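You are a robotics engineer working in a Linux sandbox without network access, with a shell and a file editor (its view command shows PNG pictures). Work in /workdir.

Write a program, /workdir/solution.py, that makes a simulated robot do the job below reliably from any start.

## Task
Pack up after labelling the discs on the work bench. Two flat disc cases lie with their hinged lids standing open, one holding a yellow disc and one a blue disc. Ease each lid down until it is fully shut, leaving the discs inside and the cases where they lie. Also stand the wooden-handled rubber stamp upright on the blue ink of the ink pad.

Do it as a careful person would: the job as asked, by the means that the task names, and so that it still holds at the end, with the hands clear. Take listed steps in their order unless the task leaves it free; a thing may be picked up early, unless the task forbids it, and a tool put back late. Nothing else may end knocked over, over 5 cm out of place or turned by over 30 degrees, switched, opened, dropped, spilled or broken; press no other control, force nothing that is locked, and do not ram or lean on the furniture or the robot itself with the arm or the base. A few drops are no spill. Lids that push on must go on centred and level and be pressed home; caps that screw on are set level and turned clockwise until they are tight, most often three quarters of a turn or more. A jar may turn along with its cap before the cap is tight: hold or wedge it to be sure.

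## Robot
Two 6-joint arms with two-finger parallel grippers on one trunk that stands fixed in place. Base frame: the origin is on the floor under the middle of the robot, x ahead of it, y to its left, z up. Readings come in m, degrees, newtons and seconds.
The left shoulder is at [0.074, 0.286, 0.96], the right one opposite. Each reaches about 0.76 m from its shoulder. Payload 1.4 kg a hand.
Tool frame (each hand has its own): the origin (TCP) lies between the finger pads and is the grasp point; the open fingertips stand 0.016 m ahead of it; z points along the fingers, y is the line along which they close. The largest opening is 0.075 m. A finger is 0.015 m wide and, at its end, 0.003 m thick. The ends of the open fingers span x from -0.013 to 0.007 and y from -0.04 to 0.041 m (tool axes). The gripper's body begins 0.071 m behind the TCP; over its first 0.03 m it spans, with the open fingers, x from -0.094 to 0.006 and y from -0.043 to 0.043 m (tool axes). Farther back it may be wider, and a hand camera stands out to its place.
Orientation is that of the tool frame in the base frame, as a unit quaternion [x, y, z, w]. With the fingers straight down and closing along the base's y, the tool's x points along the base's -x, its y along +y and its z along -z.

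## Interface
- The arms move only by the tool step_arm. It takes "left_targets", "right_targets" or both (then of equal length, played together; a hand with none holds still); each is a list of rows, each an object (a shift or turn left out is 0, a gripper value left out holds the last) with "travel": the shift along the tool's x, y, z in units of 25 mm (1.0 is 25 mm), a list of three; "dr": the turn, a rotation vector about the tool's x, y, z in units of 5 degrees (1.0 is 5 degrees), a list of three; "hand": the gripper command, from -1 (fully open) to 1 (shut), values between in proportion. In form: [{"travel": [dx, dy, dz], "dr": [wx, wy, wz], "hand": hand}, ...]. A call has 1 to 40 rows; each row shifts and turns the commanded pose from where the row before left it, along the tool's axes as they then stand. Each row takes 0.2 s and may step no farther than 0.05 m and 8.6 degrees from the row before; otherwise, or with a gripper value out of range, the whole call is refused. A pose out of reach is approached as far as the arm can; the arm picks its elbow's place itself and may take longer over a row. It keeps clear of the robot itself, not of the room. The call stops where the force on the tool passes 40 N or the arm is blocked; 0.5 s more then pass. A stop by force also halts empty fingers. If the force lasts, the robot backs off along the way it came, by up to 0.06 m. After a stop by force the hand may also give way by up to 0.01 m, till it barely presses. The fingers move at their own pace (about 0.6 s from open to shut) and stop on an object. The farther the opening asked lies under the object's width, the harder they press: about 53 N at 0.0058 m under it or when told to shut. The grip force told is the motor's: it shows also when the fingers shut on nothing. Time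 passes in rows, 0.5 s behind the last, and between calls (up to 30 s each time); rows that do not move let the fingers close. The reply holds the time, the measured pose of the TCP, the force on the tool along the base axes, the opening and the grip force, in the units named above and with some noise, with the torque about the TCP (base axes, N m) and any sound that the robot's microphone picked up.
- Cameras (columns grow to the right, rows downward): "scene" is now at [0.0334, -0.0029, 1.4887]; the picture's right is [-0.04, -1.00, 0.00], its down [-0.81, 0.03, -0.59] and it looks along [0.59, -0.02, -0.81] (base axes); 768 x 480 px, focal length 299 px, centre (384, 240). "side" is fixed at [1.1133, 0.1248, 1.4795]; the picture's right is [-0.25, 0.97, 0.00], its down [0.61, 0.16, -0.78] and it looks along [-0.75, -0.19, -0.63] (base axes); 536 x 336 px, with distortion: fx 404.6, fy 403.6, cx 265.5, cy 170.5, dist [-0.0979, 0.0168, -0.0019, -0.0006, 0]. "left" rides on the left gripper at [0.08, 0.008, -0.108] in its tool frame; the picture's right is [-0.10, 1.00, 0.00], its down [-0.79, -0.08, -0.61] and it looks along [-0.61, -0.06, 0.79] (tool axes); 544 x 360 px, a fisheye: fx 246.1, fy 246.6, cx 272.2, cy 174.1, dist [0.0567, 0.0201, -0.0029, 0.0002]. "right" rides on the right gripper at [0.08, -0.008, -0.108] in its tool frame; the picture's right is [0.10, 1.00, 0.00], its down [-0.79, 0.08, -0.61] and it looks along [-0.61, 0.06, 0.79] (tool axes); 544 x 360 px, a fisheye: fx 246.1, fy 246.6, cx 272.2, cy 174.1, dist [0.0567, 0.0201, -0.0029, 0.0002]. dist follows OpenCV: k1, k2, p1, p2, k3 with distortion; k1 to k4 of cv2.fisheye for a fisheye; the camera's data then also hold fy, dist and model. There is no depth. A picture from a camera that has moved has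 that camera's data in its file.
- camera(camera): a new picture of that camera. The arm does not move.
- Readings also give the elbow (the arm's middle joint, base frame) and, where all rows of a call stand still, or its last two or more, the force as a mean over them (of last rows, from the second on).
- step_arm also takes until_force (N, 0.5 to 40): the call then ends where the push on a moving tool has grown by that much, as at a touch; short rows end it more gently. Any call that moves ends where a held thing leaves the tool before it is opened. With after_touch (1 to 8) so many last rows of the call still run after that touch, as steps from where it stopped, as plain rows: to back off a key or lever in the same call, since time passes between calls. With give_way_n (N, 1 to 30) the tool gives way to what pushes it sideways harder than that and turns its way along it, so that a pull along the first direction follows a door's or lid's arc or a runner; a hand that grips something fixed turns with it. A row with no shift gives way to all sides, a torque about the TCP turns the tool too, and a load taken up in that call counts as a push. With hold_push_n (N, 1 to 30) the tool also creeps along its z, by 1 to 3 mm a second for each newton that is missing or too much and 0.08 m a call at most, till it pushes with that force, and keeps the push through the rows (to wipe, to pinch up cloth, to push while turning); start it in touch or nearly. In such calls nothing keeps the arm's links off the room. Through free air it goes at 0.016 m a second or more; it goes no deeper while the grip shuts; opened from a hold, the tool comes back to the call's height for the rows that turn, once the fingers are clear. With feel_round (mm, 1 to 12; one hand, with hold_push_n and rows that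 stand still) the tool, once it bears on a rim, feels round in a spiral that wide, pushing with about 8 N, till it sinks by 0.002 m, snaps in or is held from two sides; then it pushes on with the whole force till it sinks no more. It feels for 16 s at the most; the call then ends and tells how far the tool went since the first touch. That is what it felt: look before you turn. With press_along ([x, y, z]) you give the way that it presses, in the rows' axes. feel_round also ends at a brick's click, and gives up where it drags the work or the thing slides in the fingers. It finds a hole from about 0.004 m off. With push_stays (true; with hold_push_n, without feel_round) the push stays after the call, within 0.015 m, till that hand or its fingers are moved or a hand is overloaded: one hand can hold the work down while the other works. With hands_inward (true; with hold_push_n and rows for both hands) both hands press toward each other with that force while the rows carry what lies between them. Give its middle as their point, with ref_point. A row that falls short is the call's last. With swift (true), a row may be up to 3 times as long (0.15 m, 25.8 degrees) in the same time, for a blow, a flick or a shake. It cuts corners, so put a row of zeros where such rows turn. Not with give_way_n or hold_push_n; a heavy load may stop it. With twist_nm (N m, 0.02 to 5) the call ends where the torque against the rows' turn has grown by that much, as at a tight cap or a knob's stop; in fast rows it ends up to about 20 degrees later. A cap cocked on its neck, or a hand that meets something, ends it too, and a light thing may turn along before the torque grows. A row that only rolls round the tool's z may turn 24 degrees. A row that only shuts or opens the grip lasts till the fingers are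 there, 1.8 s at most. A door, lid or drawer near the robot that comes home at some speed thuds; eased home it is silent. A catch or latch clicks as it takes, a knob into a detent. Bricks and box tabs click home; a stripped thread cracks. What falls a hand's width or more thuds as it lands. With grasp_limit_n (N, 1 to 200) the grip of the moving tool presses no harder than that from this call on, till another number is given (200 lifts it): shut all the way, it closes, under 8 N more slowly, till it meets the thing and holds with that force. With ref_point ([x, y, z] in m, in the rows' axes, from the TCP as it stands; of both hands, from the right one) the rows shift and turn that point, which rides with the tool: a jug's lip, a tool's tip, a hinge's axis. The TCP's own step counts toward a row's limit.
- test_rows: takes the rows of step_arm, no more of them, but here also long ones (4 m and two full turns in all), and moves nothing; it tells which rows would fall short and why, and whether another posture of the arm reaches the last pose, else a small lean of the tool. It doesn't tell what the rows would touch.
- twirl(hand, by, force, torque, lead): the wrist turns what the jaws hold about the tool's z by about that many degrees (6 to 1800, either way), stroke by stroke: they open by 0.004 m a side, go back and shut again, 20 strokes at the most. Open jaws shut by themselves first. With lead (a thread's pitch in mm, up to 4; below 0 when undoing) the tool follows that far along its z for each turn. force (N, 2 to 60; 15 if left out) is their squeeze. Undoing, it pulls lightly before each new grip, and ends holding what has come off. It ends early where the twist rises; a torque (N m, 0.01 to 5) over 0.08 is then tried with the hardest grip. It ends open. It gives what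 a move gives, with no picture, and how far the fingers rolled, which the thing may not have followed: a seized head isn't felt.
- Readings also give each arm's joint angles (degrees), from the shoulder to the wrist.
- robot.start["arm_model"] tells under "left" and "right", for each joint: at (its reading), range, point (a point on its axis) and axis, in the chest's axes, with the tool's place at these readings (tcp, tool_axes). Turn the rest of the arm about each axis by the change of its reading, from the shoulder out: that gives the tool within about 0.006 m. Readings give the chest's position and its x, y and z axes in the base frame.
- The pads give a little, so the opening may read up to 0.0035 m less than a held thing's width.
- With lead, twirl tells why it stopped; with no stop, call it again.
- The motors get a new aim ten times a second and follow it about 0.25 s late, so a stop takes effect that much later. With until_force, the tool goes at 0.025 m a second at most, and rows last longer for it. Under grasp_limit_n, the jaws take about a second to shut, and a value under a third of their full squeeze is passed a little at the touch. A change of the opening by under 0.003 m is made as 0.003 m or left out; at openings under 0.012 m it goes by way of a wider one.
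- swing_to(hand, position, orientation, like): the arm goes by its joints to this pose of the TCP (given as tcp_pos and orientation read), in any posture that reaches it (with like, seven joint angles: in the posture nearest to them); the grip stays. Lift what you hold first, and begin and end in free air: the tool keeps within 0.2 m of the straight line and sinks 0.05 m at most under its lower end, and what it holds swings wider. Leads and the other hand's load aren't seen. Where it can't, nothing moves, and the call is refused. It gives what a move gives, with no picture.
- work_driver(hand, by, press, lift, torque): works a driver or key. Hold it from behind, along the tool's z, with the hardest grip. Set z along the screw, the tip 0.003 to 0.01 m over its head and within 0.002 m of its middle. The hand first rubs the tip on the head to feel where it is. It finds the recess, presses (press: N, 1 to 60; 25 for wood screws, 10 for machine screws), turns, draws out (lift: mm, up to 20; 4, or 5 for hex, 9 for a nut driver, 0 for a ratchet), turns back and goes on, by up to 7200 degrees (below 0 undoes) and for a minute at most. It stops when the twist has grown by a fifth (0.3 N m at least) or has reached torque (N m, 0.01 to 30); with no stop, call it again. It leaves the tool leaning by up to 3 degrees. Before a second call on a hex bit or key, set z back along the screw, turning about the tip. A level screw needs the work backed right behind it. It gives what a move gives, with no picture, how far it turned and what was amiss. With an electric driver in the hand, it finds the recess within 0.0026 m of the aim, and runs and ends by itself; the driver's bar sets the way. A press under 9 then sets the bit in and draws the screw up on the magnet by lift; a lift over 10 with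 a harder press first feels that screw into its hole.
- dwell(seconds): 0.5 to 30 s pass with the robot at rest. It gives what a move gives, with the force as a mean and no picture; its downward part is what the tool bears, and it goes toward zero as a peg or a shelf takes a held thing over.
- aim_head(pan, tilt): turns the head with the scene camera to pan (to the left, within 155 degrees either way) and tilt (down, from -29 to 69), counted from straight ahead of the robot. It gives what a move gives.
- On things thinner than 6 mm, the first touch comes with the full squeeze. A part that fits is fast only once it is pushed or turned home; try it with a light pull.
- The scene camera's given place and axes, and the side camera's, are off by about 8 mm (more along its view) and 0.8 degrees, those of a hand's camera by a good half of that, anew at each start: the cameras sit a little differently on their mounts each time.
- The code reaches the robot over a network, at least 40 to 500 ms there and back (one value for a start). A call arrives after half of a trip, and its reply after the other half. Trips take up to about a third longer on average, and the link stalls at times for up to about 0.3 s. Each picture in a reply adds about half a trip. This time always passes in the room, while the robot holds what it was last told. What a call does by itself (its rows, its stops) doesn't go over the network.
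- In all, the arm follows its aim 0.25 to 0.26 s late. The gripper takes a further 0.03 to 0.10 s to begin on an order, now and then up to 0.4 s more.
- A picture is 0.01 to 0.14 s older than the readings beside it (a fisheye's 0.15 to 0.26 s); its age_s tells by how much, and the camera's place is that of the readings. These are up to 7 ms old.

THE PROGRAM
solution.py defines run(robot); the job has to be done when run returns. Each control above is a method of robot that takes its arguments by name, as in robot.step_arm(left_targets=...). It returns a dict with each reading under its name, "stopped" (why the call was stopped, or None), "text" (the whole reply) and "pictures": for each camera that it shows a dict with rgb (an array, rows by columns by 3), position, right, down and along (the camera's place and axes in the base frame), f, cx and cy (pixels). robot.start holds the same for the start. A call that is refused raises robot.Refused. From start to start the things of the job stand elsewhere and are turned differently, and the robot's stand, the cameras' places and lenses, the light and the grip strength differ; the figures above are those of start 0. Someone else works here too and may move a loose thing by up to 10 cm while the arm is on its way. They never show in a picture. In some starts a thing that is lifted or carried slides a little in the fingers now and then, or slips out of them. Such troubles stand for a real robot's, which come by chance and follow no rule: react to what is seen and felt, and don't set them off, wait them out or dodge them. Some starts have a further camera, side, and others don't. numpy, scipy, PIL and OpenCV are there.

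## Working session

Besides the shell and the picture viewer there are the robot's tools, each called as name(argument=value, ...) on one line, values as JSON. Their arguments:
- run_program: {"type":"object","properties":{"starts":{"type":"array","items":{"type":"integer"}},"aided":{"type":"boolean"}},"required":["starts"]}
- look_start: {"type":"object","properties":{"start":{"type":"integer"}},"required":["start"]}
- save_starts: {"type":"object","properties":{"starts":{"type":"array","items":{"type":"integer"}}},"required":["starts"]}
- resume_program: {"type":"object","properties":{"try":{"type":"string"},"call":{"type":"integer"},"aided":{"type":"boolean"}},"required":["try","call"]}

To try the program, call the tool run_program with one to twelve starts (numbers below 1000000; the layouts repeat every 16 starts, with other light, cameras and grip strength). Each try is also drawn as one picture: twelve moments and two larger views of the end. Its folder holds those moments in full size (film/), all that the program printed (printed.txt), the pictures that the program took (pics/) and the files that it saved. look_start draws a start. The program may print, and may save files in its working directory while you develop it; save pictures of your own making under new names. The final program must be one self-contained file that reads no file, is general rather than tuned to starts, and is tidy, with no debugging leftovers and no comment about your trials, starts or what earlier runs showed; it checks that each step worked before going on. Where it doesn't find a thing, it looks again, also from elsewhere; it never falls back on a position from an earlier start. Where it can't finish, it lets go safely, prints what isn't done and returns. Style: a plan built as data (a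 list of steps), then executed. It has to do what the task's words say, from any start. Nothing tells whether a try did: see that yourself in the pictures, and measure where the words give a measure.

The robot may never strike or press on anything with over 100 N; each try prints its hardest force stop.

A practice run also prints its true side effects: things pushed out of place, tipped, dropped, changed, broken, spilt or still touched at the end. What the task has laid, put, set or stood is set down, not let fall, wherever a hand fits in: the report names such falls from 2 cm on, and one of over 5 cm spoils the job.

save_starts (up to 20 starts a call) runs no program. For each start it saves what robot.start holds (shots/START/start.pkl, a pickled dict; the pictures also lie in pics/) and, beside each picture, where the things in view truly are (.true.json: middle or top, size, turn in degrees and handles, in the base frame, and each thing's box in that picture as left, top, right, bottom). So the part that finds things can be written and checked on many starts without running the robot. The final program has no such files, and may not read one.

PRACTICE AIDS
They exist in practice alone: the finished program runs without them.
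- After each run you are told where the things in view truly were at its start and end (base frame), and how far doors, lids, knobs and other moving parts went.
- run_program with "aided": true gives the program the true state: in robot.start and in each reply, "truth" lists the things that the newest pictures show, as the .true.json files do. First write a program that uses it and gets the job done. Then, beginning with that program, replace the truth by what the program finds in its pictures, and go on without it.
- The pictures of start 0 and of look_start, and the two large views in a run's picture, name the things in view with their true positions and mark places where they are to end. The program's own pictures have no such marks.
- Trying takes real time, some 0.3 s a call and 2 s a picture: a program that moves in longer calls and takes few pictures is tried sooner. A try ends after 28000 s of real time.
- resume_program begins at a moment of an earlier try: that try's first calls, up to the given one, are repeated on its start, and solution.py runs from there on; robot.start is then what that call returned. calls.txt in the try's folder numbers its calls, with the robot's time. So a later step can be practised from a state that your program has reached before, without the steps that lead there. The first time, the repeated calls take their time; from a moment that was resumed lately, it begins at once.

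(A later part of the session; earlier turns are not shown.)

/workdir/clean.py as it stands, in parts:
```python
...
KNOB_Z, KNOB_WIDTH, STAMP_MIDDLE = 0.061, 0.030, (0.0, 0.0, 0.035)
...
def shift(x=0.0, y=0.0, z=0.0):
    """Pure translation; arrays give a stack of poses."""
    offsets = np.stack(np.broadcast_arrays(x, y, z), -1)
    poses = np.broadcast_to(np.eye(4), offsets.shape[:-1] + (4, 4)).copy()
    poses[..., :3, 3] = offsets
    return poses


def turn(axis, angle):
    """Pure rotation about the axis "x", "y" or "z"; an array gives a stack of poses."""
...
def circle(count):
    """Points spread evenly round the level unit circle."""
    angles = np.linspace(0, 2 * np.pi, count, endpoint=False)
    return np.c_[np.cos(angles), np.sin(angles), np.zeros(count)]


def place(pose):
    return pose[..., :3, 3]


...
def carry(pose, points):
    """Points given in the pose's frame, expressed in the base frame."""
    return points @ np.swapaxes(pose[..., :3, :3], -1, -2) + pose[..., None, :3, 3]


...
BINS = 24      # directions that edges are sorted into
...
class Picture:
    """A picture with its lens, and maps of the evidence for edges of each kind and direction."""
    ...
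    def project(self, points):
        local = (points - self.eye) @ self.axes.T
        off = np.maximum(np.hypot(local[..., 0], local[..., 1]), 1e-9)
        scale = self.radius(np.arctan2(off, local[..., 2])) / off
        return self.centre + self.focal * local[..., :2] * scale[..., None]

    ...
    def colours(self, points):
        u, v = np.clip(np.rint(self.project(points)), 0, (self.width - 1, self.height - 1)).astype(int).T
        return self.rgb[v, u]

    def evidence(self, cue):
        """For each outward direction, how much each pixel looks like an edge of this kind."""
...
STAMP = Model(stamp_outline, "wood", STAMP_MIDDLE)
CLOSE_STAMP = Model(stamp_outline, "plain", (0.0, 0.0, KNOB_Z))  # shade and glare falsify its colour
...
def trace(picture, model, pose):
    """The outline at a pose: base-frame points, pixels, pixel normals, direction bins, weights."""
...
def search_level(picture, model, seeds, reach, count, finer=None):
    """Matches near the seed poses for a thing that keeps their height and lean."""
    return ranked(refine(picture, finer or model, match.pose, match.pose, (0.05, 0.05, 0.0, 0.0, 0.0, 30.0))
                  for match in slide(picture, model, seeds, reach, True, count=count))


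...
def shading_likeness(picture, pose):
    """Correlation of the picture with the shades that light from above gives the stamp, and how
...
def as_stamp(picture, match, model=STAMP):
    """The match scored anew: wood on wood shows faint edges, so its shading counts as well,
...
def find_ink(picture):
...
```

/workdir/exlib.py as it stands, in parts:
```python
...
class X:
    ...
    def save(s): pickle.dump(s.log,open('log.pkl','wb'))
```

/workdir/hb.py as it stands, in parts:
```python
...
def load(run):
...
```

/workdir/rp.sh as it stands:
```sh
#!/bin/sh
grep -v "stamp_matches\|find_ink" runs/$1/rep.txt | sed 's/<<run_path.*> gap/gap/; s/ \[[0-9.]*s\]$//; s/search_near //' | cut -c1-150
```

run_program(starts=[60,61,62,63,64,65,66,67,68,69,70,71])

```text
start 60: the program ran to its end; ended at 133 s after 72 calls; force stops 0; side effects: none; picture: runs/028_start60/film.png
truly, at the start (base frame, m): mix disc case lid middle [0.5, -0.247, 0.833], turned to 100.0 degrees (shut 0.0, open 170.0); backup disc case lid middle [0.5, 0.103, 0.833], turned to 100.0 degrees (shut 0.0, open 170.0); rubber stamp middle [0.417, 0.052, 0.799], turned 86.0 degrees; ink pad top [0.687, 0.027, 0.774], turned 31.0 degrees; backup disc middle [0.5, 0.18, 0.765], turned -180.0 degrees; backup disc case middle [0.5, 0.172, 0.764], turned -180.0 degrees; mix disc case middle [0.5, -0.178, 0.764], turned -180.0 degrees; mix disc middle [0.5, -0.17, 0.765], turned -180.0 degrees
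truly, at the end (base frame, m): mix disc case lid middle [0.5, -0.172, 0.77], turned to -0.0 degrees (shut 0.0, open 170.0); backup disc case lid middle [0.5, 0.178, 0.77], turned to -0.0 degrees (shut 0.0, open 170.0); rubber stamp middle [0.687, 0.027, 0.813], turned 27.0 degrees; ink pad top [0.688, 0.026, 0.774], turned 31.0 degrees; track sheet middle [0.58, 0.44, 0.76], turned -86.0 degrees
truly, parts that move: mix disc case lid turns from 0 (shut) to 170 (open) degrees: 100 at the start, -0 to 100 on the way, -0 at the end; backup disc case lid turns from 0 (shut) to 170 (open) degrees: 100 at the start, -0 to 100 on the way, -0 at the end; desk fan vanes turns from 0 (shut) to 180 (open) degrees: -0 at the start, -0 to -0 on the way, -0 at the end; desk fan speed dial turns from 0 (shut) to 120 (open) degrees: 0 at the start, 0 to 0 on the way, 0 at the end; kitchen scale tare button slides from 0 (shut) to 2 (open) mm: -0 at the start, -0 to -0 on the way, -0 at the end; spray bottle trigger turns from 0 (shut) to 20 (open) degrees: -0 at the start, -0 to -0 on the way, -0 at the end
Both cases are shut and the stamp stands on the ink.

start 61: the program ran to its end; ended at 144 s after 69 calls; force stops 0; side effects: none; picture: runs/028_start61/film.png
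truly, at the start (base frame, m): mix disc case lid middle [0.55, -0.297, 0.833], turned to 100.0 degrees (shut 0.0, open 170.0); backup disc case lid middle [0.55, 0.053, 0.833], turned to 100.0 degrees (shut 0.0, open 170.0); rubber stamp middle [0.363, -0.058, 0.799], turned -168.0 degrees; ink pad top [0.637, -0.025, 0.774], turned 106.0 degrees; backup disc middle [0.55, 0.13, 0.765], turned -180.0 degrees; backup disc case middle [0.55, 0.122, 0.764], turned -180.0 degrees; ink pad middle [0.602, -0.035, 0.768], turned 106.0 degrees
truly, at the end (base frame, m): mix disc case lid middle [0.55, -0.221, 0.77], turned to -0.0 degrees (shut 0.0, open 170.0); backup disc case lid middle [0.55, 0.129, 0.77], turned to -0.0 degrees (shut 0.0, open 170.0); rubber stamp middle [0.644, -0.022, 0.813], turned 108.0 degrees; ink pad top [0.638, -0.025, 0.774], turned 106.0 degrees
truly, parts that move: mix disc case lid turns from 0 (shut) to 170 (open) degrees: 100 at the start, -0 to 100 on the way, -0 at the end; backup disc case lid turns from 0 (shut) to 170 (open) degrees: 100 at the start, -0 to 100 on the way, -0 at the end; desk fan vanes turns from 0 (shut) to 180 (open) degrees: -0 at the start, -0 to -0 on the way, -0 at the end; desk fan speed dial turns from 0 (shut) to 120 (open) degrees: 0 at the start, 0 to 0 on the way, 0 at the end; kitchen scale tare button slides from 0 (shut) to 2 (open) mm: -0 at the start, -0 to -0 on the way, -0 at the end; spray bottle trigger turns from 0 (shut) to 20 (open) degrees: -0 at the start, -0 to -0 on the way, -0 at the end
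Both cases are shut and the stamp stands on the ink.

start 62: the program ran to its end; ended at 1094 s after 546 calls; force stops 0; side effects: none; picture: runs/028_start62/film.png
truly, at the start (base frame, m): mix disc case lid middle [0.5, -0.297, 0.833], turned to 100.0 degrees (shut 0.0, open 170.0); backup disc case lid middle [0.5, 0.053, 0.833], turned to 100.0 degrees (shut 0.0, open 170.0); rubber stamp middle [0.433, -0.017, 0.799], turned -70.0 degrees; ink pad top [0.571, -0.071, 0.774], turned -87.0 degrees; backup disc case middle [0.5, 0.122, 0.764], turned -180.0 degrees; backup disc middle [0.5, 0.13, 0.765], turned -180.0 degrees; mix disc case middle [0.5, -0.228, 0.764], turned -180.0 degrees; mix disc middle [0.5, -0.22, 0.765], turned -180.0 degrees; ink pad middle [0.607, -0.069, 0.768], turned -87.0 degrees
truly, at the end (base frame, m): mix disc case lid middle [0.5, -0.221, 0.77], turned to -0.0 degrees (shut 0.0, open 170.0); backup disc case lid middle [0.5, 0.128, 0.77], turned to -0.0 degrees (shut 0.0, open 170.0); rubber stamp middle [0.595, -0.056, 0.813], turned -82.0 degrees; ink pad top [0.589, -0.059, 0.774], turned -84.0 degrees; mix disc case middle [0.5, -0.228, 0.764], turned -180.0 degrees; mix disc middle [0.5, -0.22, 0.765], turned -180.0 degrees; track sheet middle [0.58, 0.39, 0.76], turned -86.0 degrees
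truly, parts that move: mix disc case lid turns from 0 (shut) to 170 (open) degrees: 100 at the start, -0 to 100 on the way, -0 at the end; backup disc case lid turns from 0 (shut) to 170 (open) degrees: 100 at the start, -0 to 100 on the way, -0 at the end; desk fan vanes turns from 0 (shut) to 180 (open) degrees: -0 at the start, -0 to -0 on the way, -0 at the end; desk fan speed dial turns from 0 (shut) to 120 (open) degrees: 0 at the start, 0 to 0 on the way, 0 at the end; kitchen scale tare button slides from 0 (shut) to 2 (open) mm: -0 at the start, -0 to -0 on the way, -0 at the end; spray bottle trigger turns from 0 (shut) to 20 (open) degrees: -0 at the start, -0 to -0 on the way, -0 at the end
Not done: stand the stamp on the ink

start 63: the program ran to its end; ended at 138 s after 72 calls; force stops 0; side effects: none; picture: runs/028_start63/film.png
truly, at the start (base frame, m): mix disc case lid middle [0.5, -0.297, 0.833], turned to 100.0 degrees (shut 0.0, open 170.0); backup disc case lid middle [0.5, 0.053, 0.833], turned to 100.0 degrees (shut 0.0, open 170.0); rubber stamp middle [0.347, -0.053, 0.799], turned 147.0 degrees; ink pad top [0.627, -0.028, 0.774], turned -129.0 degrees; backup disc case middle [0.5, 0.122, 0.764], turned -180.0 degrees; backup disc middle [0.5, 0.13, 0.765], turned -180.0 degrees; mix disc case middle [0.5, -0.228, 0.764], turned -180.0 degrees; mix disc middle [0.5, -0.22, 0.765], turned -180.0 degrees
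truly, at the end (base frame, m): mix disc case lid middle [0.5, -0.222, 0.77], turned to -0.0 degrees (shut 0.0, open 170.0); backup disc case lid middle [0.5, 0.129, 0.77], turned to -0.0 degrees (shut 0.0, open 170.0); rubber stamp middle [0.626, -0.025, 0.813], turned 49.0 degrees; ink pad top [0.627, -0.028, 0.774], turned -129.0 degrees; track sheet middle [0.58, 0.39, 0.76], turned -86.0 degrees; mix disc case middle [0.5, -0.228, 0.764], turned 180.0 degrees; mix disc middle [0.5, -0.22, 0.765], turned 180.0 degrees
truly, parts that move: mix disc case lid turns from 0 (shut) to 170 (open) degrees: 100 at the start, -0 to 100 on the way, -0 at the end; backup disc case lid turns from 0 (shut) to 170 (open) degrees: 100 at the start, -0 to 100 on the way, -0 at the end; desk fan vanes turns from 0 (shut) to 180 (open) degrees: -0 at the start, -0 to -0 on the way, -0 at the end; desk fan speed dial turns from 0 (shut) to 120 (open) degrees: 0 at the start, 0 to 0 on the way, 0 at the end; kitchen scale tare button slides from 0 (shut) to 2 (open) mm: -0 at the start, -0 to -0 on the way, -0 at the end; spray bottle trigger turns from 0 (shut) to 20 (open) degrees: -0 at the start, -0 to -0 on the way, -0 at the end
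Both cases are shut and the stamp stands on the ink.

start 64: the program ran to its end; ended at 169 s after 74 calls; force stops 0; side effects: none; picture: runs/028_start64/film.png
truly, at the start (base frame, m): mix disc case lid middle [0.5, -0.297, 0.833], turned to 100.0 degrees (shut 0.0, open 170.0); backup disc case lid middle [0.5, 0.053, 0.833], turned to 100.0 degrees (shut 0.0, open 170.0); rubber stamp middle [0.33, -0.05, 0.799], turned 13.0 degrees; ink pad top [0.643, -0.19, 0.774], turned -6.0 degrees; backup disc case middle [0.5, 0.122, 0.764], turned -180.0 degrees; backup disc middle [0.5, 0.13, 0.765], turned -180.0 degrees; mix disc case middle [0.5, -0.228, 0.764], turned -180.0 degrees; mix disc middle [0.5, -0.22, 0.765], turned -180.0 degrees
truly, at the end (base frame, m): mix disc case lid middle [0.5, -0.221, 0.77], turned to -0.0 degrees (shut 0.0, open 170.0); backup disc case lid middle [0.5, 0.128, 0.77], turned to -0.0 degrees (shut 0.0, open 170.0); rubber stamp middle [0.645, -0.192, 0.813], turned -4.0 degrees; ink pad top [0.644, -0.19, 0.774], turned -6.0 degrees; mix disc case middle [0.5, -0.228, 0.764], turned -180.0 degrees; track sheet middle [0.58, 0.39, 0.76], turned -86.0 degrees; mix disc middle [0.5, -0.22, 0.765], turned -180.0 degrees
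truly, parts that move: mix disc case lid turns from 0 (shut) to 170 (open) degrees: 100 at the start, -0 to 100 on the way, -0 at the end; backup disc case lid turns from 0 (shut) to 170 (open) degrees: 100 at the start, -0 to 100 on the way, -0 at the end; desk fan vanes turns from 0 (shut) to 180 (open) degrees: -0 at the start, -0 to -0 on the way, -0 at the end; desk fan speed dial turns from 0 (shut) to 120 (open) degrees: 0 at the start, 0 to 0 on the way, 0 at the end; kitchen scale tare button slides from 0 (shut) to 2 (open) mm: -0 at the start, -0 to -0 on the way, -0 at the end; spray bottle trigger turns from 0 (shut) to 20 (open) degrees: -0 at the start, -0 to -0 on the way, -0 at the end
Both cases are shut and the stamp stands on the ink.

start 65: the program ran to its end; ended at 162 s after 65 calls; force stops 0; side effects: none; picture: runs/028_start65/film.png
truly, at the start (base frame, m): mix disc case lid middle [0.5, -0.297, 0.833], turned to 100.0 degrees (shut 0.0, open 170.0); backup disc case lid middle [0.5, 0.053, 0.833], turned to 100.0 degrees (shut 0.0, open 170.0); rubber stamp middle [0.501, -0.081, 0.799], turned -176.0 degrees; ink pad top [0.61, -0.1, 0.774], turned -6.0 degrees; backup disc middle [0.5, 0.13, 0.765], turned -180.0 degrees; backup disc case middle [0.5, 0.122, 0.764], turned -180.0 degrees; mix disc case middle [0.5, -0.228, 0.764], turned -180.0 degrees; mix disc middle [0.5, -0.22, 0.765], turned -180.0 degrees; ink pad middle [0.614, -0.064, 0.768], turned -6.0 degrees; track sheet middle [0.58, 0.39, 0.76], turned -86.0 degrees
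truly, at the end (base frame, m): mix disc case lid middle [0.5, -0.222, 0.77], turned to -0.0 degrees (shut 0.0, open 170.0); backup disc case lid middle [0.5, 0.129, 0.77], turned to -0.0 degrees (shut 0.0, open 170.0); rubber stamp middle [0.608, -0.101, 0.813], turned 175.0 degrees; ink pad top [0.613, -0.099, 0.774], turned -5.0 degrees; mix disc case middle [0.5, -0.228, 0.764], turned -180.0 degrees; mix disc middle [0.5, -0.22, 0.765], turned -180.0 degrees; track sheet middle [0.58, 0.39, 0.76], turned -86.0 degrees
truly, parts that move: mix disc case lid turns from 0 (shut) to 170 (open) degrees: 100 at the start, -0 to 100 on the way, -0 at the end; backup disc case lid turns from 0 (shut) to 170 (open) degrees: 100 at the start, -0 to 100 on the way, -0 at the end; desk fan vanes turns from 0 (shut) to 180 (open) degrees: -0 at the start, -0 to -0 on the way, -0 at the end; desk fan speed dial turns from 0 (shut) to 120 (open) degrees: 0 at the start, 0 to 0 on the way, 0 at the end; kitchen scale tare button slides from 0 (shut) to 2 (open) mm: -0 at the start, -0 to -0 on the way, -0 at the end
Both cases are shut and the stamp stands on the ink.

start 66: the program ran to its end; ended at 261 s after 124 calls; force stops 0; side effects: none; picture: runs/028_start66/film.png
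truly, at the start (base frame, m): mix disc case lid middle [0.55, -0.297, 0.833], turned to 100.0 degrees (shut 0.0, open 170.0); backup disc case lid middle [0.55, 0.053, 0.833], turned to 100.0 degrees (shut 0.0, open 170.0); rubber stamp middle [0.342, -0.016, 0.799], turned -82.0 degrees; ink pad top [0.716, -0.055, 0.774], turned -25.0 degrees; backup disc case middle [0.55, 0.122, 0.764], turned -180.0 degrees; backup disc middle [0.55, 0.13, 0.765], turned -180.0 degrees
truly, at the end (base frame, m): mix disc case lid middle [0.55, -0.221, 0.77], turned to -0.0 degrees (shut 0.0, open 170.0); backup disc case lid middle [0.55, 0.13, 0.77], turned to -0.0 degrees (shut 0.0, open 170.0); rubber stamp middle [0.714, -0.06, 0.813], turned 152.0 degrees; ink pad top [0.717, -0.054, 0.774], turned -25.0 degrees
truly, parts that move: mix disc case lid turns from 0 (shut) to 170 (open) degrees: 100 at the start, -0 to 100 on the way, -0 at the end; backup disc case lid turns from 0 (shut) to 170 (open) degrees: 100 at the start, -0 to 100 on the way, -0 at the end; desk fan vanes turns from 0 (shut) to 180 (open) degrees: -0 at the start, -0 to -0 on the way, -0 at the end; desk fan speed dial turns from 0 (shut) to 120 (open) degrees: 0 at the start, 0 to 0 on the way, 0 at the end; kitchen scale tare button slides from 0 (shut) to 2 (open) mm: -0 at the start, -0 to -0 on the way, -0 at the end; spray bottle trigger turns from 0 (shut) to 20 (open) degrees: -0 at the start, -0 to -0 on the way, -0 at the end
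Both cases are shut and the stamp stands on the ink.

start 67: the program ran to its end; ended at 136 s after 71 calls; force stops 0; side effects: none; picture: runs/028_start67/film.png
truly, at the start (base frame, m): mix disc case lid middle [0.5, -0.247, 0.833], turned to 100.0 degrees (shut 0.0, open 170.0); backup disc case lid middle [0.5, 0.103, 0.833], turned to 100.0 degrees (shut 0.0, open 170.0); rubber stamp middle [0.323, 0.107, 0.799], turned -92.0 degrees; ink pad top [0.573, -0.011, 0.774], turned -89.0 degrees; backup disc middle [0.5, 0.18, 0.765], turned -180.0 degrees; backup disc case middle [0.5, 0.172, 0.764], turned -180.0 degrees; ink pad middle [0.609, -0.01, 0.768], turned -89.0 degrees; mix disc case middle [0.5, -0.178, 0.764], turned -180.0 degrees; mix disc middle [0.5, -0.17, 0.765], turned -180.0 degrees
truly, at the end (base frame, m): mix disc case lid middle [0.5, -0.172, 0.77], turned to -0.0 degrees (shut 0.0, open 170.0); backup disc case lid middle [0.5, 0.179, 0.77], turned to -0.0 degrees (shut 0.0, open 170.0); rubber stamp middle [0.578, -0.016, 0.813], turned -88.0 degrees; ink pad top [0.576, -0.013, 0.774], turned -88.0 degrees; track sheet middle [0.58, 0.44, 0.76], turned -86.0 degrees; backup disc middle [0.5, 0.18, 0.765], turned 180.0 degrees; mix disc case middle [0.5, -0.178, 0.764], turned 180.0 degrees
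truly, parts that move: mix disc case lid turns from 0 (shut) to 170 (open) degrees: 100 at the start, -0 to 100 on the way, -0 at the end; backup disc case lid turns from 0 (shut) to 170 (open) degrees: 100 at the start, -0 to 100 on the way, -0 at the end; desk fan vanes turns from 0 (shut) to 180 (open) degrees: -0 at the start, -0 to -0 on the way, -0 at the end; desk fan speed dial turns from 0 (shut) to 120 (open) degrees: 0 at the start, 0 to 0 on the way, 0 at the end; kitchen scale tare button slides from 0 (shut) to 2 (open) mm: -0 at the start, -0 to -0 on the way, -0 at the end; spray bottle trigger turns from 0 (shut) to 20 (open) degrees: -0 at the start, -0 to -0 on the way, -0 at the end
Both cases are shut and the stamp stands on the ink.

start 68: the program ran to its end; ended at 137 s after 74 calls; force stops 0; side effects: none; picture: runs/028_start68/film.png
truly, at the start (base frame, m): mix disc case lid middle [0.5, -0.297, 0.833], turned to 100.0 degrees (shut 0.0, open 170.0); backup disc case lid middle [0.5, 0.053, 0.833], turned to 100.0 degrees (shut 0.0, open 170.0); rubber stamp middle [0.345, 0.082, 0.799], turned 171.0 degrees; ink pad top [0.69, -0.042, 0.774], turned 82.0 degrees; backup disc middle [0.5, 0.13, 0.765], turned -180.0 degrees; backup disc case middle [0.5, 0.122, 0.764], turned -180.0 degrees; mix disc case middle [0.5, -0.228, 0.764], turned -180.0 degrees; mix disc middle [0.5, -0.22, 0.765], turned -180.0 degrees
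truly, at the end (base frame, m): mix disc case lid middle [0.5, -0.222, 0.77], turned to -0.0 degrees (shut 0.0, open 170.0); backup disc case lid middle [0.5, 0.128, 0.77], turned to -0.0 degrees (shut 0.0, open 170.0); rubber stamp middle [0.692, -0.042, 0.813], turned 82.0 degrees; ink pad top [0.69, -0.042, 0.774], turned 82.0 degrees; mix disc case middle [0.5, -0.228, 0.764], turned -180.0 degrees; mix disc middle [0.5, -0.22, 0.765], turned -180.0 degrees; track sheet middle [0.58, 0.39, 0.76], turned -86.0 degrees
truly, parts that move: mix disc case lid turns from 0 (shut) to 170 (open) degrees: 100 at the start, -0 to 100 on the way, -0 at the end; backup disc case lid turns from 0 (shut) to 170 (open) degrees: 100 at the start, -0 to 100 on the way, -0 at the end; desk fan speed dial turns from 0 (shut) to 120 (open) degrees: 0 at the start, 0 to 0 on the way, 0 at the end; desk fan vanes turns from 0 (shut) to 180 (open) degrees: -0 at the start, -0 to -0 on the way, -0 at the end; kitchen scale tare button slides from 0 (shut) to 2 (open) mm: -0 at the start, -0 to -0 on the way, -0 at the end; spray bottle trigger turns from 0 (shut) to 20 (open) degrees: -0 at the start, -0 to -0 on the way, -0 at the end
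Both cases are shut and the stamp stands on the ink.

start 69: the program ran to its end; ended at 159 s after 79 calls; force stops 0; side effects: none; picture: runs/028_start69/film.png
truly, at the start (base frame, m): mix disc case lid middle [0.55, -0.247, 0.833], turned to 100.0 degrees (shut 0.0, open 170.0); backup disc case lid middle [0.55, 0.103, 0.833], turned to 100.0 degrees (shut 0.0, open 170.0); rubber stamp middle [0.404, 0.052, 0.799], turned 41.0 degrees; ink pad top [0.694, -0.079, 0.774], turned -144.0 degrees; backup disc case middle [0.55, 0.172, 0.764], turned -180.0 degrees; backup disc middle [0.55, 0.18, 0.765], turned -180.0 degrees
truly, at the end (base frame, m): mix disc case lid middle [0.55, -0.171, 0.77], turned to -0.0 degrees (shut 0.0, open 170.0); backup disc case lid middle [0.55, 0.178, 0.77], turned to -0.0 degrees (shut 0.0, open 170.0); rubber stamp middle [0.696, -0.078, 0.813], turned 35.0 degrees; ink pad top [0.696, -0.078, 0.774], turned -144.0 degrees
truly, parts that move: mix disc case lid turns from 0 (shut) to 170 (open) degrees: 100 at the start, -0 to 100 on the way, -0 at the end; backup disc case lid turns from 0 (shut) to 170 (open) degrees: 100 at the start, -0 to 100 on the way, -0 at the end; desk fan vanes turns from 0 (shut) to 180 (open) degrees: -0 at the start, -0 to -0 on the way, -0 at the end; desk fan speed dial turns from 0 (shut) to 120 (open) degrees: 0 at the start, 0 to 0 on the way, 0 at the end; kitchen scale tare button slides from 0 (shut) to 2 (open) mm: -0 at the start, -0 to -0 on the way, -0 at the end; spray bottle trigger turns from 0 (shut) to 20 (open) degrees: -0 at the start, -0 to -0 on the way, -0 at the end
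Both cases are shut and the stamp stands on the ink.

start 70: the program ran to its end; ended at 153 s after 66 calls; force stops 0; side effects: none; picture: runs/028_start70/film.png
truly, at the start (base frame, m): mix disc case lid middle [0.55, -0.297, 0.833], turned to 100.0 degrees (shut 0.0, open 170.0); backup disc case lid middle [0.55, 0.053, 0.833], turned to 100.0 degrees (shut 0.0, open 170.0); rubber stamp middle [0.394, -0.119, 0.799], turned 149.0 degrees; ink pad top [0.729, -0.066, 0.774], turned 19.0 degrees; backup disc case middle [0.55, 0.122, 0.764], turned -180.0 degrees; backup disc middle [0.55, 0.13, 0.765], turned -180.0 degrees
truly, at the end (base frame, m): mix disc case lid middle [0.55, -0.221, 0.77], turned to -0.0 degrees (shut 0.0, open 170.0); backup disc case lid middle [0.55, 0.128, 0.77], turned to -0.0 degrees (shut 0.0, open 170.0); rubber stamp middle [0.717, -0.072, 0.813], turned -158.0 degrees; ink pad top [0.729, -0.066, 0.774], turned 19.0 degrees
truly, parts that move: mix disc case lid turns from 0 (shut) to 170 (open) degrees: 100 at the start, -0 to 100 on the way, -0 at the end; backup disc case lid turns from 0 (shut) to 170 (open) degrees: 100 at the start, -0 to 100 on the way, -0 at the end; desk fan vanes turns from 0 (shut) to 180 (open) degrees: -0 at the start, -0 to -0 on the way, -0 at the end; desk fan speed dial turns from 0 (shut) to 120 (open) degrees: 0 at the start, 0 to 0 on the way, 0 at the end; kitchen scale tare button slides from 0 (shut) to 2 (open) mm: -0 at the start, -0 to -0 on the way, -0 at the end; spray bottle trigger turns from 0 (shut) to 20 (open) degrees: -0 at the start, -0 to -0 on the way, -0 at the end
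Both cases are shut and the stamp stands on the ink.

start 71: the program ran to its end; ended at 132 s after 71 calls; force stops 0; side effects: none; picture: runs/028_start71/film.png
truly, at the start (base frame, m): mix disc case lid middle [0.5, -0.247, 0.833], turned to 100.0 degrees (shut 0.0, open 170.0); backup disc case lid middle [0.5, 0.103, 0.833], turned to 100.0 degrees (shut 0.0, open 170.0); rubber stamp middle [0.465, -0.004, 0.799], turned -107.0 degrees; ink pad top [0.652, 0.031, 0.774], turned -93.0 degrees; backup disc case middle [0.5, 0.172, 0.764], turned -180.0 degrees; backup disc middle [0.5, 0.18, 0.765], turned -180.0 degrees; mix disc middle [0.5, -0.17, 0.765], turned -180.0 degrees; mix disc case middle [0.5, -0.178, 0.764], turned -180.0 degrees
truly, at the end (base frame, m): mix disc case lid middle [0.5, -0.172, 0.77], turned to -0.0 degrees (shut 0.0, open 170.0); backup disc case lid middle [0.5, 0.178, 0.77], turned to -0.0 degrees (shut 0.0, open 170.0); rubber stamp middle [0.658, 0.03, 0.813], turned -91.0 degrees; ink pad top [0.656, 0.029, 0.774], turned -93.0 degrees; track sheet middle [0.58, 0.44, 0.76], turned -86.0 degrees
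truly, parts that move: mix disc case lid turns from 0 (shut) to 170 (open) degrees: 100 at the start, -0 to 100 on the way, -0 at the end; backup disc case lid turns from 0 (shut) to 170 (open) degrees: 100 at the start, -0 to 100 on the way, -0 at the end; desk fan vanes turns from 0 (shut) to 180 (open) degrees: -0 at the start, -0 to -0 on the way, -0 at the end; desk fan speed dial turns from 0 (shut) to 120 (open) degrees: 0 at the start, 0 to 0 on the way, 0 at the end; kitchen scale tare button slides from 0 (shut) to 2 (open) mm: -0 at the start, -0 to -0 on the way, -0 at the end; spray bottle trigger turns from 0 (shut) to 20 (open) degrees: -0 at the start, -0 to -0 on the way, -0 at the end
Both cases are shut and the stamp stands on the ink.
```

```bash
cd /workdir && grep "find_stamp\|find_ink" runs/028_start62/rep.txt | cut -c1-90 | head -40; ./rp.sh 028_start66 | cut -c1-120; ./rp.sh 028_start70 | tail -22| cut -c1-120
```

```text
   10 #6 find_ink (594 -66 774 h93 l0)  [1.0s]
   10 #6 find_stamp (454 -12 760 h113 l0)  [2.5s]
   40 #16 find_ink (595 -66 774 h94 l0)  [1.0s]
   40 #16 find_stamp (455 -13 760 h111 l0)  [2.6s]
   73 #26 find_ink (594 -65 774 h93 l0)  [1.1s]
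   73 #26 find_stamp (455 -12 760 h113 l0)  [9.9s]
  124 #57 find_ink None  [0.8s]
  129 #62 find_ink (591 -65 774 h93 l0)  [0.8s]
  154 #77 find_ink (592 -65 774 h93 l0)  [0.7s]
  154 #77 find_stamp_on_ink None  [0.4s]
  154 #78 find_ink (592 -65 774 h93 l0)  [0.7s]
  154 #78 find_stamp (598 -66 775 h96 l0)  [9.9s]
  204 #108 find_ink (589 -65 774 h94 l0)  [0.8s]
  210 #114 find_ink (591 -64 774 h93 l0)  [0.7s]
  234 #128 find_ink (594 -64 774 h93 l0)  [0.8s]
  234 #128 find_stamp_on_ink None  [0.4s]
  234 #129 find_ink (594 -64 774 h93 l0)  [0.8s]
  234 #129 find_stamp (605 -61 775 h95 l0)  [9.0s]
  280 #157 find_ink (591 -66 774 h93 l0)  [0.8s]
  287 #163 find_ink (593 -65 774 h93 l0)  [0.8s]
  311 #177 find_ink (595 -64 774 h94 l0)  [0.9s]
  311 #177 find_stamp_on_ink None  [0.5s]
  311 #178 find_ink (594 -64 774 h94 l0)  [0.8s]
  311 #178 find_stamp (603 -59 775 h96 l0)  [10.4s]
  371 #219 find_ink None  [0.8s]
  378 #226 find_ink (594 -64 774 h93 l0)  [0.8s]
  401 #239 find_ink (596 -63 774 h94 l0)  [0.9s]
  401 #239 find_stamp_on_ink None  [0.5s]
  401 #240 find_ink (596 -63 774 h94 l0)  [0.9s]
  401 #240 find_stamp (602 -62 775 h95 l0)  [11.9s]
  460 #276 find_ink (595 -66 774 h93 l0)  [1.1s]
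  468 #283 find_ink (595 -65 774 h94 l0)  [1.0s]
  491 #296 find_ink (598 -64 774 h96 l0)  [1.0s]
  491 #296 find_stamp_on_ink None  [0.5s]
  491 #297 find_ink (598 -64 774 h96 l0)  [0.9s]
  491 #297 find_stamp (605 -62 775 h96 l0)  [13.1s]
  554 #336 find_ink (594 -65 774 h94 l0)  [1.2s]
  561 #342 find_ink (597 -65 774 h95 l0)  [1.0s]
  586 #356 find_ink (598 -63 774 h96 l0)  [1.2s]
  586 #356 find_stamp_on_ink None  [0.5s]
    9 #6 find_stamp (350 -4 760 h98 l0) 
   31 #12   !! step_arm None click
   38 #16 find_stamp (350 -4 760 h98 l0) 
   62 #22   !! step_arm None click
   69 #26 find_stamp (350 -4 760 h98 l0) 
   69 #26 plan_stamp_move left cost 12.1 tilt 45 -> (360 0 760 h30 l0) 
   92 #30 0.58 (342 -37 779 h100 l3) plain d [ -9.8 -30.7  18.5]
   92 #30 plan_stamp_move left cost 12.1 tilt 45 -> (360 0 760 h30 l0) 
  108 #34 0.53 (337 -31 774 h101 l2) plain d [-1.9 -1.1 -0.1]
  114 #40 0.59 (334 -38 776 h100 l4) plain d [-3.6  2.1  0.1]
  119 #46 0.60 (334 -32 775 h100 l0) plain d [ 1.5  0.3 -0.2]
  122 #50 0.61 (334 -32 776 h99 l0) plain d [-0.6  0.4  0.8]
  126 #51 take_stamp (334 -32 776 h99 l0) droop [4.4 2.9 0. ] gap 0.0294 kit [-3.1  0.2 -3.9]
  130 #55 0.55 (332 -31 819 h99 l2) plain d [-0.9 -1.4 -0.4]
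  130 #55 look  gap 0.0294 kit [-3.1 -1.4 -3.3] pose (332 -31 819 h99 l2)
  137 #59 0.54 (353 7 822 h30 l7) plain d [ 0.1 -0.4 -0.6]
  137 #59 look  gap 0.0294 kit [-2.9 -1.2 -2.6] pose (353 7 822 h30 l7)
  142 #63 0.52 (339 -22 815 h29 l1) plain d [-0.9 -1.  -1. ]
  142 #63 look  gap 0.0294 kit [-3.3 -1.6 -1. ] pose (339 -22 815 h29 l1)
  169 #87 touch_down True [22.7 60.7] lag [ 2.3 -1.5 11.7]
  181 #91 find_stamp_on_ink None 
  181 #92 find_stamp (367 -4 760 h30 l0) 
  181 #92 plan_stamp_move right cost 6.9 tilt 66 -> (727 -39 774 h-24 l0) 
  200 #96 0.65 (362 -8 763 h29 l4) plain d [-8.9 -5.   2.6]
  200 #96 plan_stamp_move right cost 6.8 tilt 66 -> (727 -39 774 h-24 l0) 
  205 #101 0.65 (357 -10 760 h29 l0) plain d [ 1.6 -0.  -0.2]
  208 #105 0.59 (356 -3 760 h26 l2) plain d [-0.1  4.8 -0.2]
  211 #108 0.60 (357 -4 762 h25 l1) plain d [-0.8  1.7  2.9]
  215 #109 take_stamp (356 -5 762 h25 l0) droop [-4.   3.3  0. ] gap 0.0291 kit [-4.7  2.  -3.7]
  218 #113 0.64 (356 -13 799 h31 l5) plain d [ 0.7 -2.8 -0.2]
  218 #113 look  gap 0.0291 kit [-3.5  0.4 -5.8] pose (356 -13 799 h31 l5)
  230 #118 0.65 (675 -58 805 h-25 l6) plain d [-0.3  0.3  0.4]
  230 #118 look  gap 0.0288 kit [-3.8  0.8 -6.2] pose (675 -58 805 h-25 l6)
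  230 #120 0.80 (714 -64 778 h156 l6) ink d [ -2.3 -24.    0.8]
  234 #123 0.61 (711 -66 798 h-26 l7) plain d [-0.2 -0.1 -0.1]
  234 #123 look  gap 0.0288 kit [-3.7  0.8 -6.3] pose (711 -66 798 h-26 l7)
  234 #125 0.62 (712 -64 779 h156 l7) ink d [-1.1 -0.4  1.1]
  247 #134 touch_down True [10.4 48.4] lag [-0.5  0.6 10.1]
  257 #138 find_stamp_on_ink (-0 6 3 h178 l0) 
  257 #141 find_stamp_on_ink (0 6 3 h-1 l0) 
   32 #13   !! dwell None click
   39 #17 find_stamp (417 -134 760 h149 l0) 
   64 #24   !! dwell None click
   71 #28 find_stamp (416 -134 760 h149 l0) 
   71 #28 plan_stamp_move right cost 7.8 tilt 66 -> (743 -81 774 h-161 l0) 
   89 #32 0.52 (395 -104 761 h148 l6) plain d [-21.5  23.4   0.9]
   89 #32 plan_stamp_move right cost 7.9 tilt 66 -> (743 -81 774 h-161 l0) 
  100 #36 0.52 (406 -120 762 h148 l9) plain d [ 1.4 -1.1 -0.8]
  106 #42 0.65 (387 -112 759 h147 l5) plain d [ 3.7 -0.5  7.5]
  109 #46 0.73 (391 -113 764 h148 l2) plain d [0.7 0.  2.2]
  113 #47 take_stamp (393 -114 763 h148 l0) droop [-5.2  2.   0. ] gap 0.0291 kit [-7.3  1.3 -4.6]
  116 #51 0.62 (398 -117 802 h146 l5) plain d [-0.1 -0.3  0.1]
  116 #51 look  gap 0.0291 kit [-7.5  1.  -4.5] pose (398 -117 802 h146 l5)
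  125 #54 0.56 (675 -74 806 h-163 l1) plain d [-2.6 -1.3 -0.7]
  125 #54 look  gap 0.0291 kit [-5.5  0.6 -6.7] pose (675 -74 806 h-163 l1)
  125 #56 0.59 (731 -67 784 h-162 l2) ink d [ 9.7 -5.4  4.5]
  131 #60 0.54 (728 -67 807 h-163 l3) plain d [-0.3 -0.1 -0.1]
  131 #60 look  gap 0.0291 kit [-5.2  0.6 -6.9] pose (728 -67 807 h-163 l3)
  131 #62 0.58 (732 -65 785 h-163 l3) ink d [1.7 1.7 1.9]
  140 #68 touch_down True [12.6 50.6] lag [-3.9  0.4 -5.8]
  150 #72 find_stamp_on_ink (13 3 3 h-180 l0) 
  150 #75 find_stamp_on_ink (14 3 3 h1 l0) 
```

```bash
cd /workdir && cat > k2.py <<'EOF'
import pickle,numpy as np,glob,cv2,sys
from clean import *
from PIL import Image
np.set_printoptions(precision=2,suppress=True)
def parts(P,m,model):
    _, pixels, _, bins, weights = trace(P, model, m.pose)
    u, v = np.clip(np.rint(pixels), 0, (P.width - 1, P.height - 1)).astype(int).T
    edges, sectors = P.evidence(model.cue)[bins, v, u], bins * 6 // BINS
    by = np.bincount(sectors, edges * weights, 6) / (np.bincount(sectors, weights, 6) + 1e-9)
    return np.array([as_stamp(P,m,model).score,m.score,np.sort(by)[:3].mean(),*shading_likeness(P,m.pose)])
ims=[]
for f in sorted(glob.glob('runs/02[1678]_*/log.pkl')):
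    L=pickle.load(open(f,'rb'))
    r=[r for n,k,r in L if n=='camera' and k['camera']=='scene'][-1]
    P=Picture(r['pictures']['scene']); I=find_ink(P)
    if I is None: print(f,'no ink'); continue
    seeds = I @ shift(z=0.003) @ turn("z", np.arange(0.0, 180.0, 10.0))
    a=max((parts(P,m,STAMP) for m in search_level(P, STAMP, seeds, 0.04, 8)),key=lambda x:x[0])
    b=max((parts(P,m,CLOSE_STAMP) for m in search_level(P, STAMP, seeds, 0.04, 8,CLOSE_STAMP)),key=lambda x:x[0])
    # empty pad
    e=[r for n,k,r in L if n=='camera' and k['camera']=='scene'][0]; E=Picture(e['pictures']['scene']); J=find_ink(E)
    seeds = J @ shift(z=0.003) @ turn("z", np.arange(0.0, 180.0, 10.0))
    ea=max((parts(E,m,STAMP)[0] for m in search_level(E, STAMP, seeds, 0.04, 8)))
    eb=max((parts(E,m,CLOSE_STAMP)[0] for m in search_level(E, STAMP, seeds, 0.04, 8,CLOSE_STAMP)))
    print(f[5:17],a,b,'empty %.2f %.2f'%(ea,eb))
    if a[0]<1.2:
        u,v=np.rint(P.project(place(I))).astype(int); ims.append(cv2.resize(P.rgb[v-40:v+24,u-32:u+32].astype(np.uint8),None,fx=5,fy=5,interpolation=cv2.INTER_CUBIC))
while len(ims)%4: ims.append(ims[0]*0)
Image.fromarray(np.vstack([np.hstack(ims[i:i+4]) for i in range(0,len(ims),4)])).save('pics/a.png')
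EOF
python3 k2.py
```

```text
021_start36/ [1.48 0.57 0.44 0.44 0.95] [1.54 0.58 0.46 0.45 0.95] empty 0.38 0.33
021_start51/ [1.56 0.51 0.43 0.72 0.91] [1.68 0.58 0.44 0.64 0.93] empty 0.11 0.15
021_start52/ [1.29 0.48 0.29 0.53 0.96] [1.42 0.51 0.34 0.57 0.95] empty 0.40 0.36
021_start54/ [1.47 0.49 0.49 0.62 0.9 ] [1.54 0.51 0.5  0.64 0.91] empty 0.27 0.28
021_start55/ [1.53 0.53 0.47 0.54 0.95] [1.95 0.6  0.6  0.7  0.95] empty 0.20 0.43
021_start56/ [2.03 0.67 0.65 0.57 0.96] [2.09 0.68 0.66 0.57 0.97] empty 0.54 0.39
021_start58/ [1.62 0.57 0.47 0.65 0.9 ] [1.69 0.6  0.48 0.66 0.89] empty 0.20 0.22
021_start59/ [1.23 0.48 0.38 0.5  0.9 ] [1.43 0.54 0.49 0.48 0.89] empty 0.21 0.37
026_start203 [1.35 0.48 0.46 0.51 0.9 ] [1.39 0.52 0.49 0.46 0.9 ] empty 0.21 0.23
026_start214 [1.58 0.48 0.5  0.75 0.9 ] [1.77 0.55 0.55 0.75 0.91] empty 0.12 0.18
026_start222 [1.42 0.59 0.52 0.54 0.8 ] [1.56 0.64 0.56 0.55 0.8 ] empty 0.11 0.25
026_start223 [1.55 0.55 0.56 0.45 0.93] [1.63 0.58 0.59 0.43 0.94] empty 0.34 0.44
026_start224 [1.33 0.54 0.34 0.54 0.87] [1.44 0.61 0.4  0.53 0.85] empty 0.38 0.19
026_start225 [1.71 0.65 0.48 0.47 0.94] [1.65 0.66 0.48 0.44 0.92] empty 0.37 0.52
026_start226 [1.3  0.49 0.26 0.64 0.9 ] [1.33 0.52 0.24 0.66 0.9 ] empty 0.22 0.39
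026_start227 [0.17 0.2  0.15 0.08 0.95] [0.3  0.23 0.08 0.29 0.76] empty 0.16 0.16
027_start222 [1.45 0.58 0.5  0.53 0.83] [1.56 0.64 0.56 0.52 0.82] empty 0.12 0.25
027_start228 [1.49 0.53 0.35 0.66 0.92] [1.54 0.54 0.35 0.68 0.92] empty 0.17 0.21
027_start229 [0.96 0.38 0.23 0.66 0.8 ] [1.31 0.52 0.43 0.65 0.79] empty -0.04 0.23
027_start230 [1.49 0.5  0.51 0.57 0.92] [1.61 0.56 0.54 0.53 0.91] empty 0.21 0.18
027_start231 [1.51 0.51 0.45 0.61 0.93] [1.65 0.54 0.51 0.62 0.93] empty 0.42 0.57
027_start233 [1.61 0.57 0.47 0.59 0.92] [1.65 0.59 0.51 0.61 0.89] empty 0.12 0.14
028_start60/ [1.62 0.51 0.45 0.75 0.91] [1.71 0.55 0.47 0.73 0.92] empty 0.11 0.18
028_start61/ [1.74 0.59 0.51 0.61 0.94] [1.78 0.6  0.54 0.6  0.94] empty 0.05 0.19
028_start62/ [0.46 0.21 0.15 0.75 0.53] [1.   0.53 0.5  0.76 0.54] empty 0.09 0.25
028_start63/ [1.63 0.62 0.54 0.35 0.96] [1.63 0.62 0.54 0.36 0.96] empty 0.40 0.39
028_start64/ [1.46 0.56 0.33 0.63 0.9 ] [1.52 0.59 0.35 0.61 0.91] empty 0.51 0.49
028_start65/ [1.51 0.6  0.34 0.6  0.89] [1.54 0.62 0.34 0.61 0.89] empty 0.44 0.53
028_start66/ [1.35 0.5  0.37 0.57 0.91] [1.48 0.54 0.42 0.58 0.91] empty 0.55 0.30
028_start67/ [1.21 0.45 0.3  0.65 0.87] [1.43 0.53 0.39 0.64 0.87] empty 0.12 0.26
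028_start68/ [1.76 0.61 0.51 0.59 0.94] [1.78 0.61 0.52 0.58 0.94] empty 0.31 0.23
028_start69/ [1.53 0.54 0.51 0.59 0.89] [1.59 0.56 0.51 0.58 0.9 ] empty 0.12 0.19
028_start70/ [1.42 0.48 0.45 0.5  0.97] [1.41 0.48 0.48 0.48 0.96] empty 0.36 0.21
028_start71/ [1.54 0.51 0.44 0.65 0.93] [1.72 0.57 0.48 0.67 0.94] empty 0.35 0.22
```

View /workdir/pics/a.png

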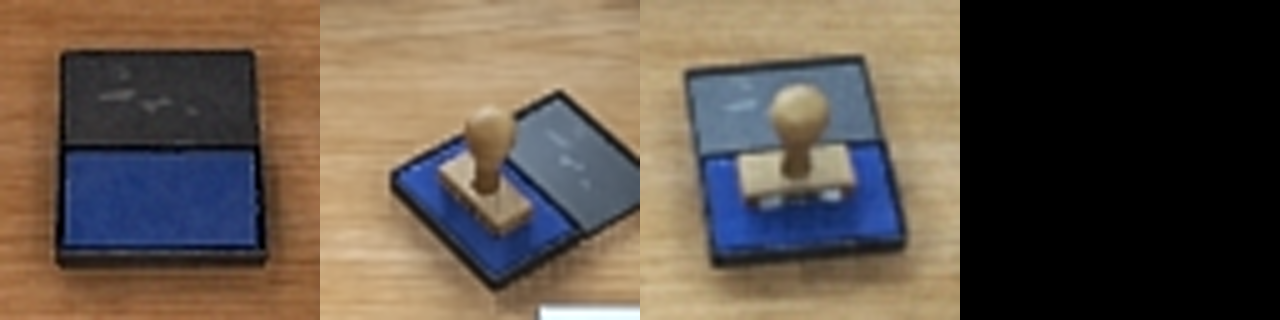

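```bash
cd /workdir && cat > k3.py <<'EOF'
import pickle,numpy as np,glob,cv2,sys
from clean import *
np.set_printoptions(precision=2,suppress=True)
R=[];seen=set()
for f in sorted(glob.glob('runs/0[12]*_*/log.pkl'))[::-1]:
    st=f.split('start')[1].split('/')[0]
    if st in seen: continue
    L=pickle.load(open(f,'rb'))
    rs=[r for n,k,r in L if n=='camera' and k['camera']=='scene']
    if not rs: continue
    P=Picture(rs[-1]['pictures']['scene']); I=find_ink(P)
    if I is None: continue
    seeds = I @ shift(z=0.003) @ turn("z", np.arange(0.0, 180.0, 10.0))
    m=search_level(P, STAMP._replace(cue='plain'), seeds, 0.02, 8)[0]
    if m.score<0.45: continue
    seen.add(st)
    pts=np.r_[circle(8)*0.006+(0,0,KNOB_Z+0.005),[(x,y,0.015) for x in(-0.024,-0.018,0.018,0.024) for y in(-0.004,0.004)]]
    c=np.log(P.colours(carry(m.pose,pts))+8); c=np.median(np.c_[c[:,0]-c[:,1],c[:,1]-c[:,2]],0)
    l=np.log(cv2.GaussianBlur(P.rgb,(0,0),1.5)[::4,::4].reshape(-1,3)+8); d=np.c_[l[:,0]-l[:,1],l[:,1]-l[:,2]]
    g=np.zeros(2)
    for _ in range(3): g=np.median(d[(np.abs(d-g).max(1)<0.15)&(l.mean(1)>4.3)&(l.max(1)<5.55)],0)
    R.append((int(st),*c,*g))
R=np.array(R); np.save('wb.npy',R); print(len(R))
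for r in R[np.argsort(R[:,1])][:8]: print(r)
for r in R[np.argsort(R[:,2])][:4]: print(r)
print('stamp',R[:,1:3].mean(0),R[:,1:3].std(0).round(3).tolist(),'grey',R[:,3:].mean(0).round(3).tolist(),R[:,3:].std(0).round(3).tolist(),'diff',(R[:,1:3]-R[:,3:]).mean(0),(R[:,1:3]-R[:,3:]).std(0).round(3).tolist(),(R[:,1:3]-R[:,3:]).min(0),(R[:,1:3]-R[:,3:]).max(0))
print(np.polyfit(R[:,3],R[:,1],1),np.polyfit(R[:,4],R[:,2],1))
EOF
python3 k3.py
```

```text
85
[62.    0.06  0.2  -0.14 -0.12]
[222.     0.12   0.22  -0.07  -0.07]
[229.     0.12   0.22  -0.08  -0.08]
[24.    0.13  0.24 -0.08 -0.08]
[27.    0.15  0.2  -0.03 -0.06]
[205.     0.16   0.27  -0.03  -0.05]
[46.    0.17  0.29 -0.04 -0.04]
[67.    0.17  0.24 -0.03 -0.09]
[62.    0.06  0.2  -0.14 -0.12]
[27.    0.15  0.2  -0.03 -0.06]
[222.     0.12   0.22  -0.07  -0.07]
[229.     0.12   0.22  -0.08  -0.08]
stamp [0.24 0.34] [0.054, 0.065] grey [-0.001, -0.04] [0.037, 0.031] diff [0.24 0.38] [0.034, 0.054] [0.16 0.25] [0.31 0.48]
[1.16 0.24] [1.12 0.38]
```

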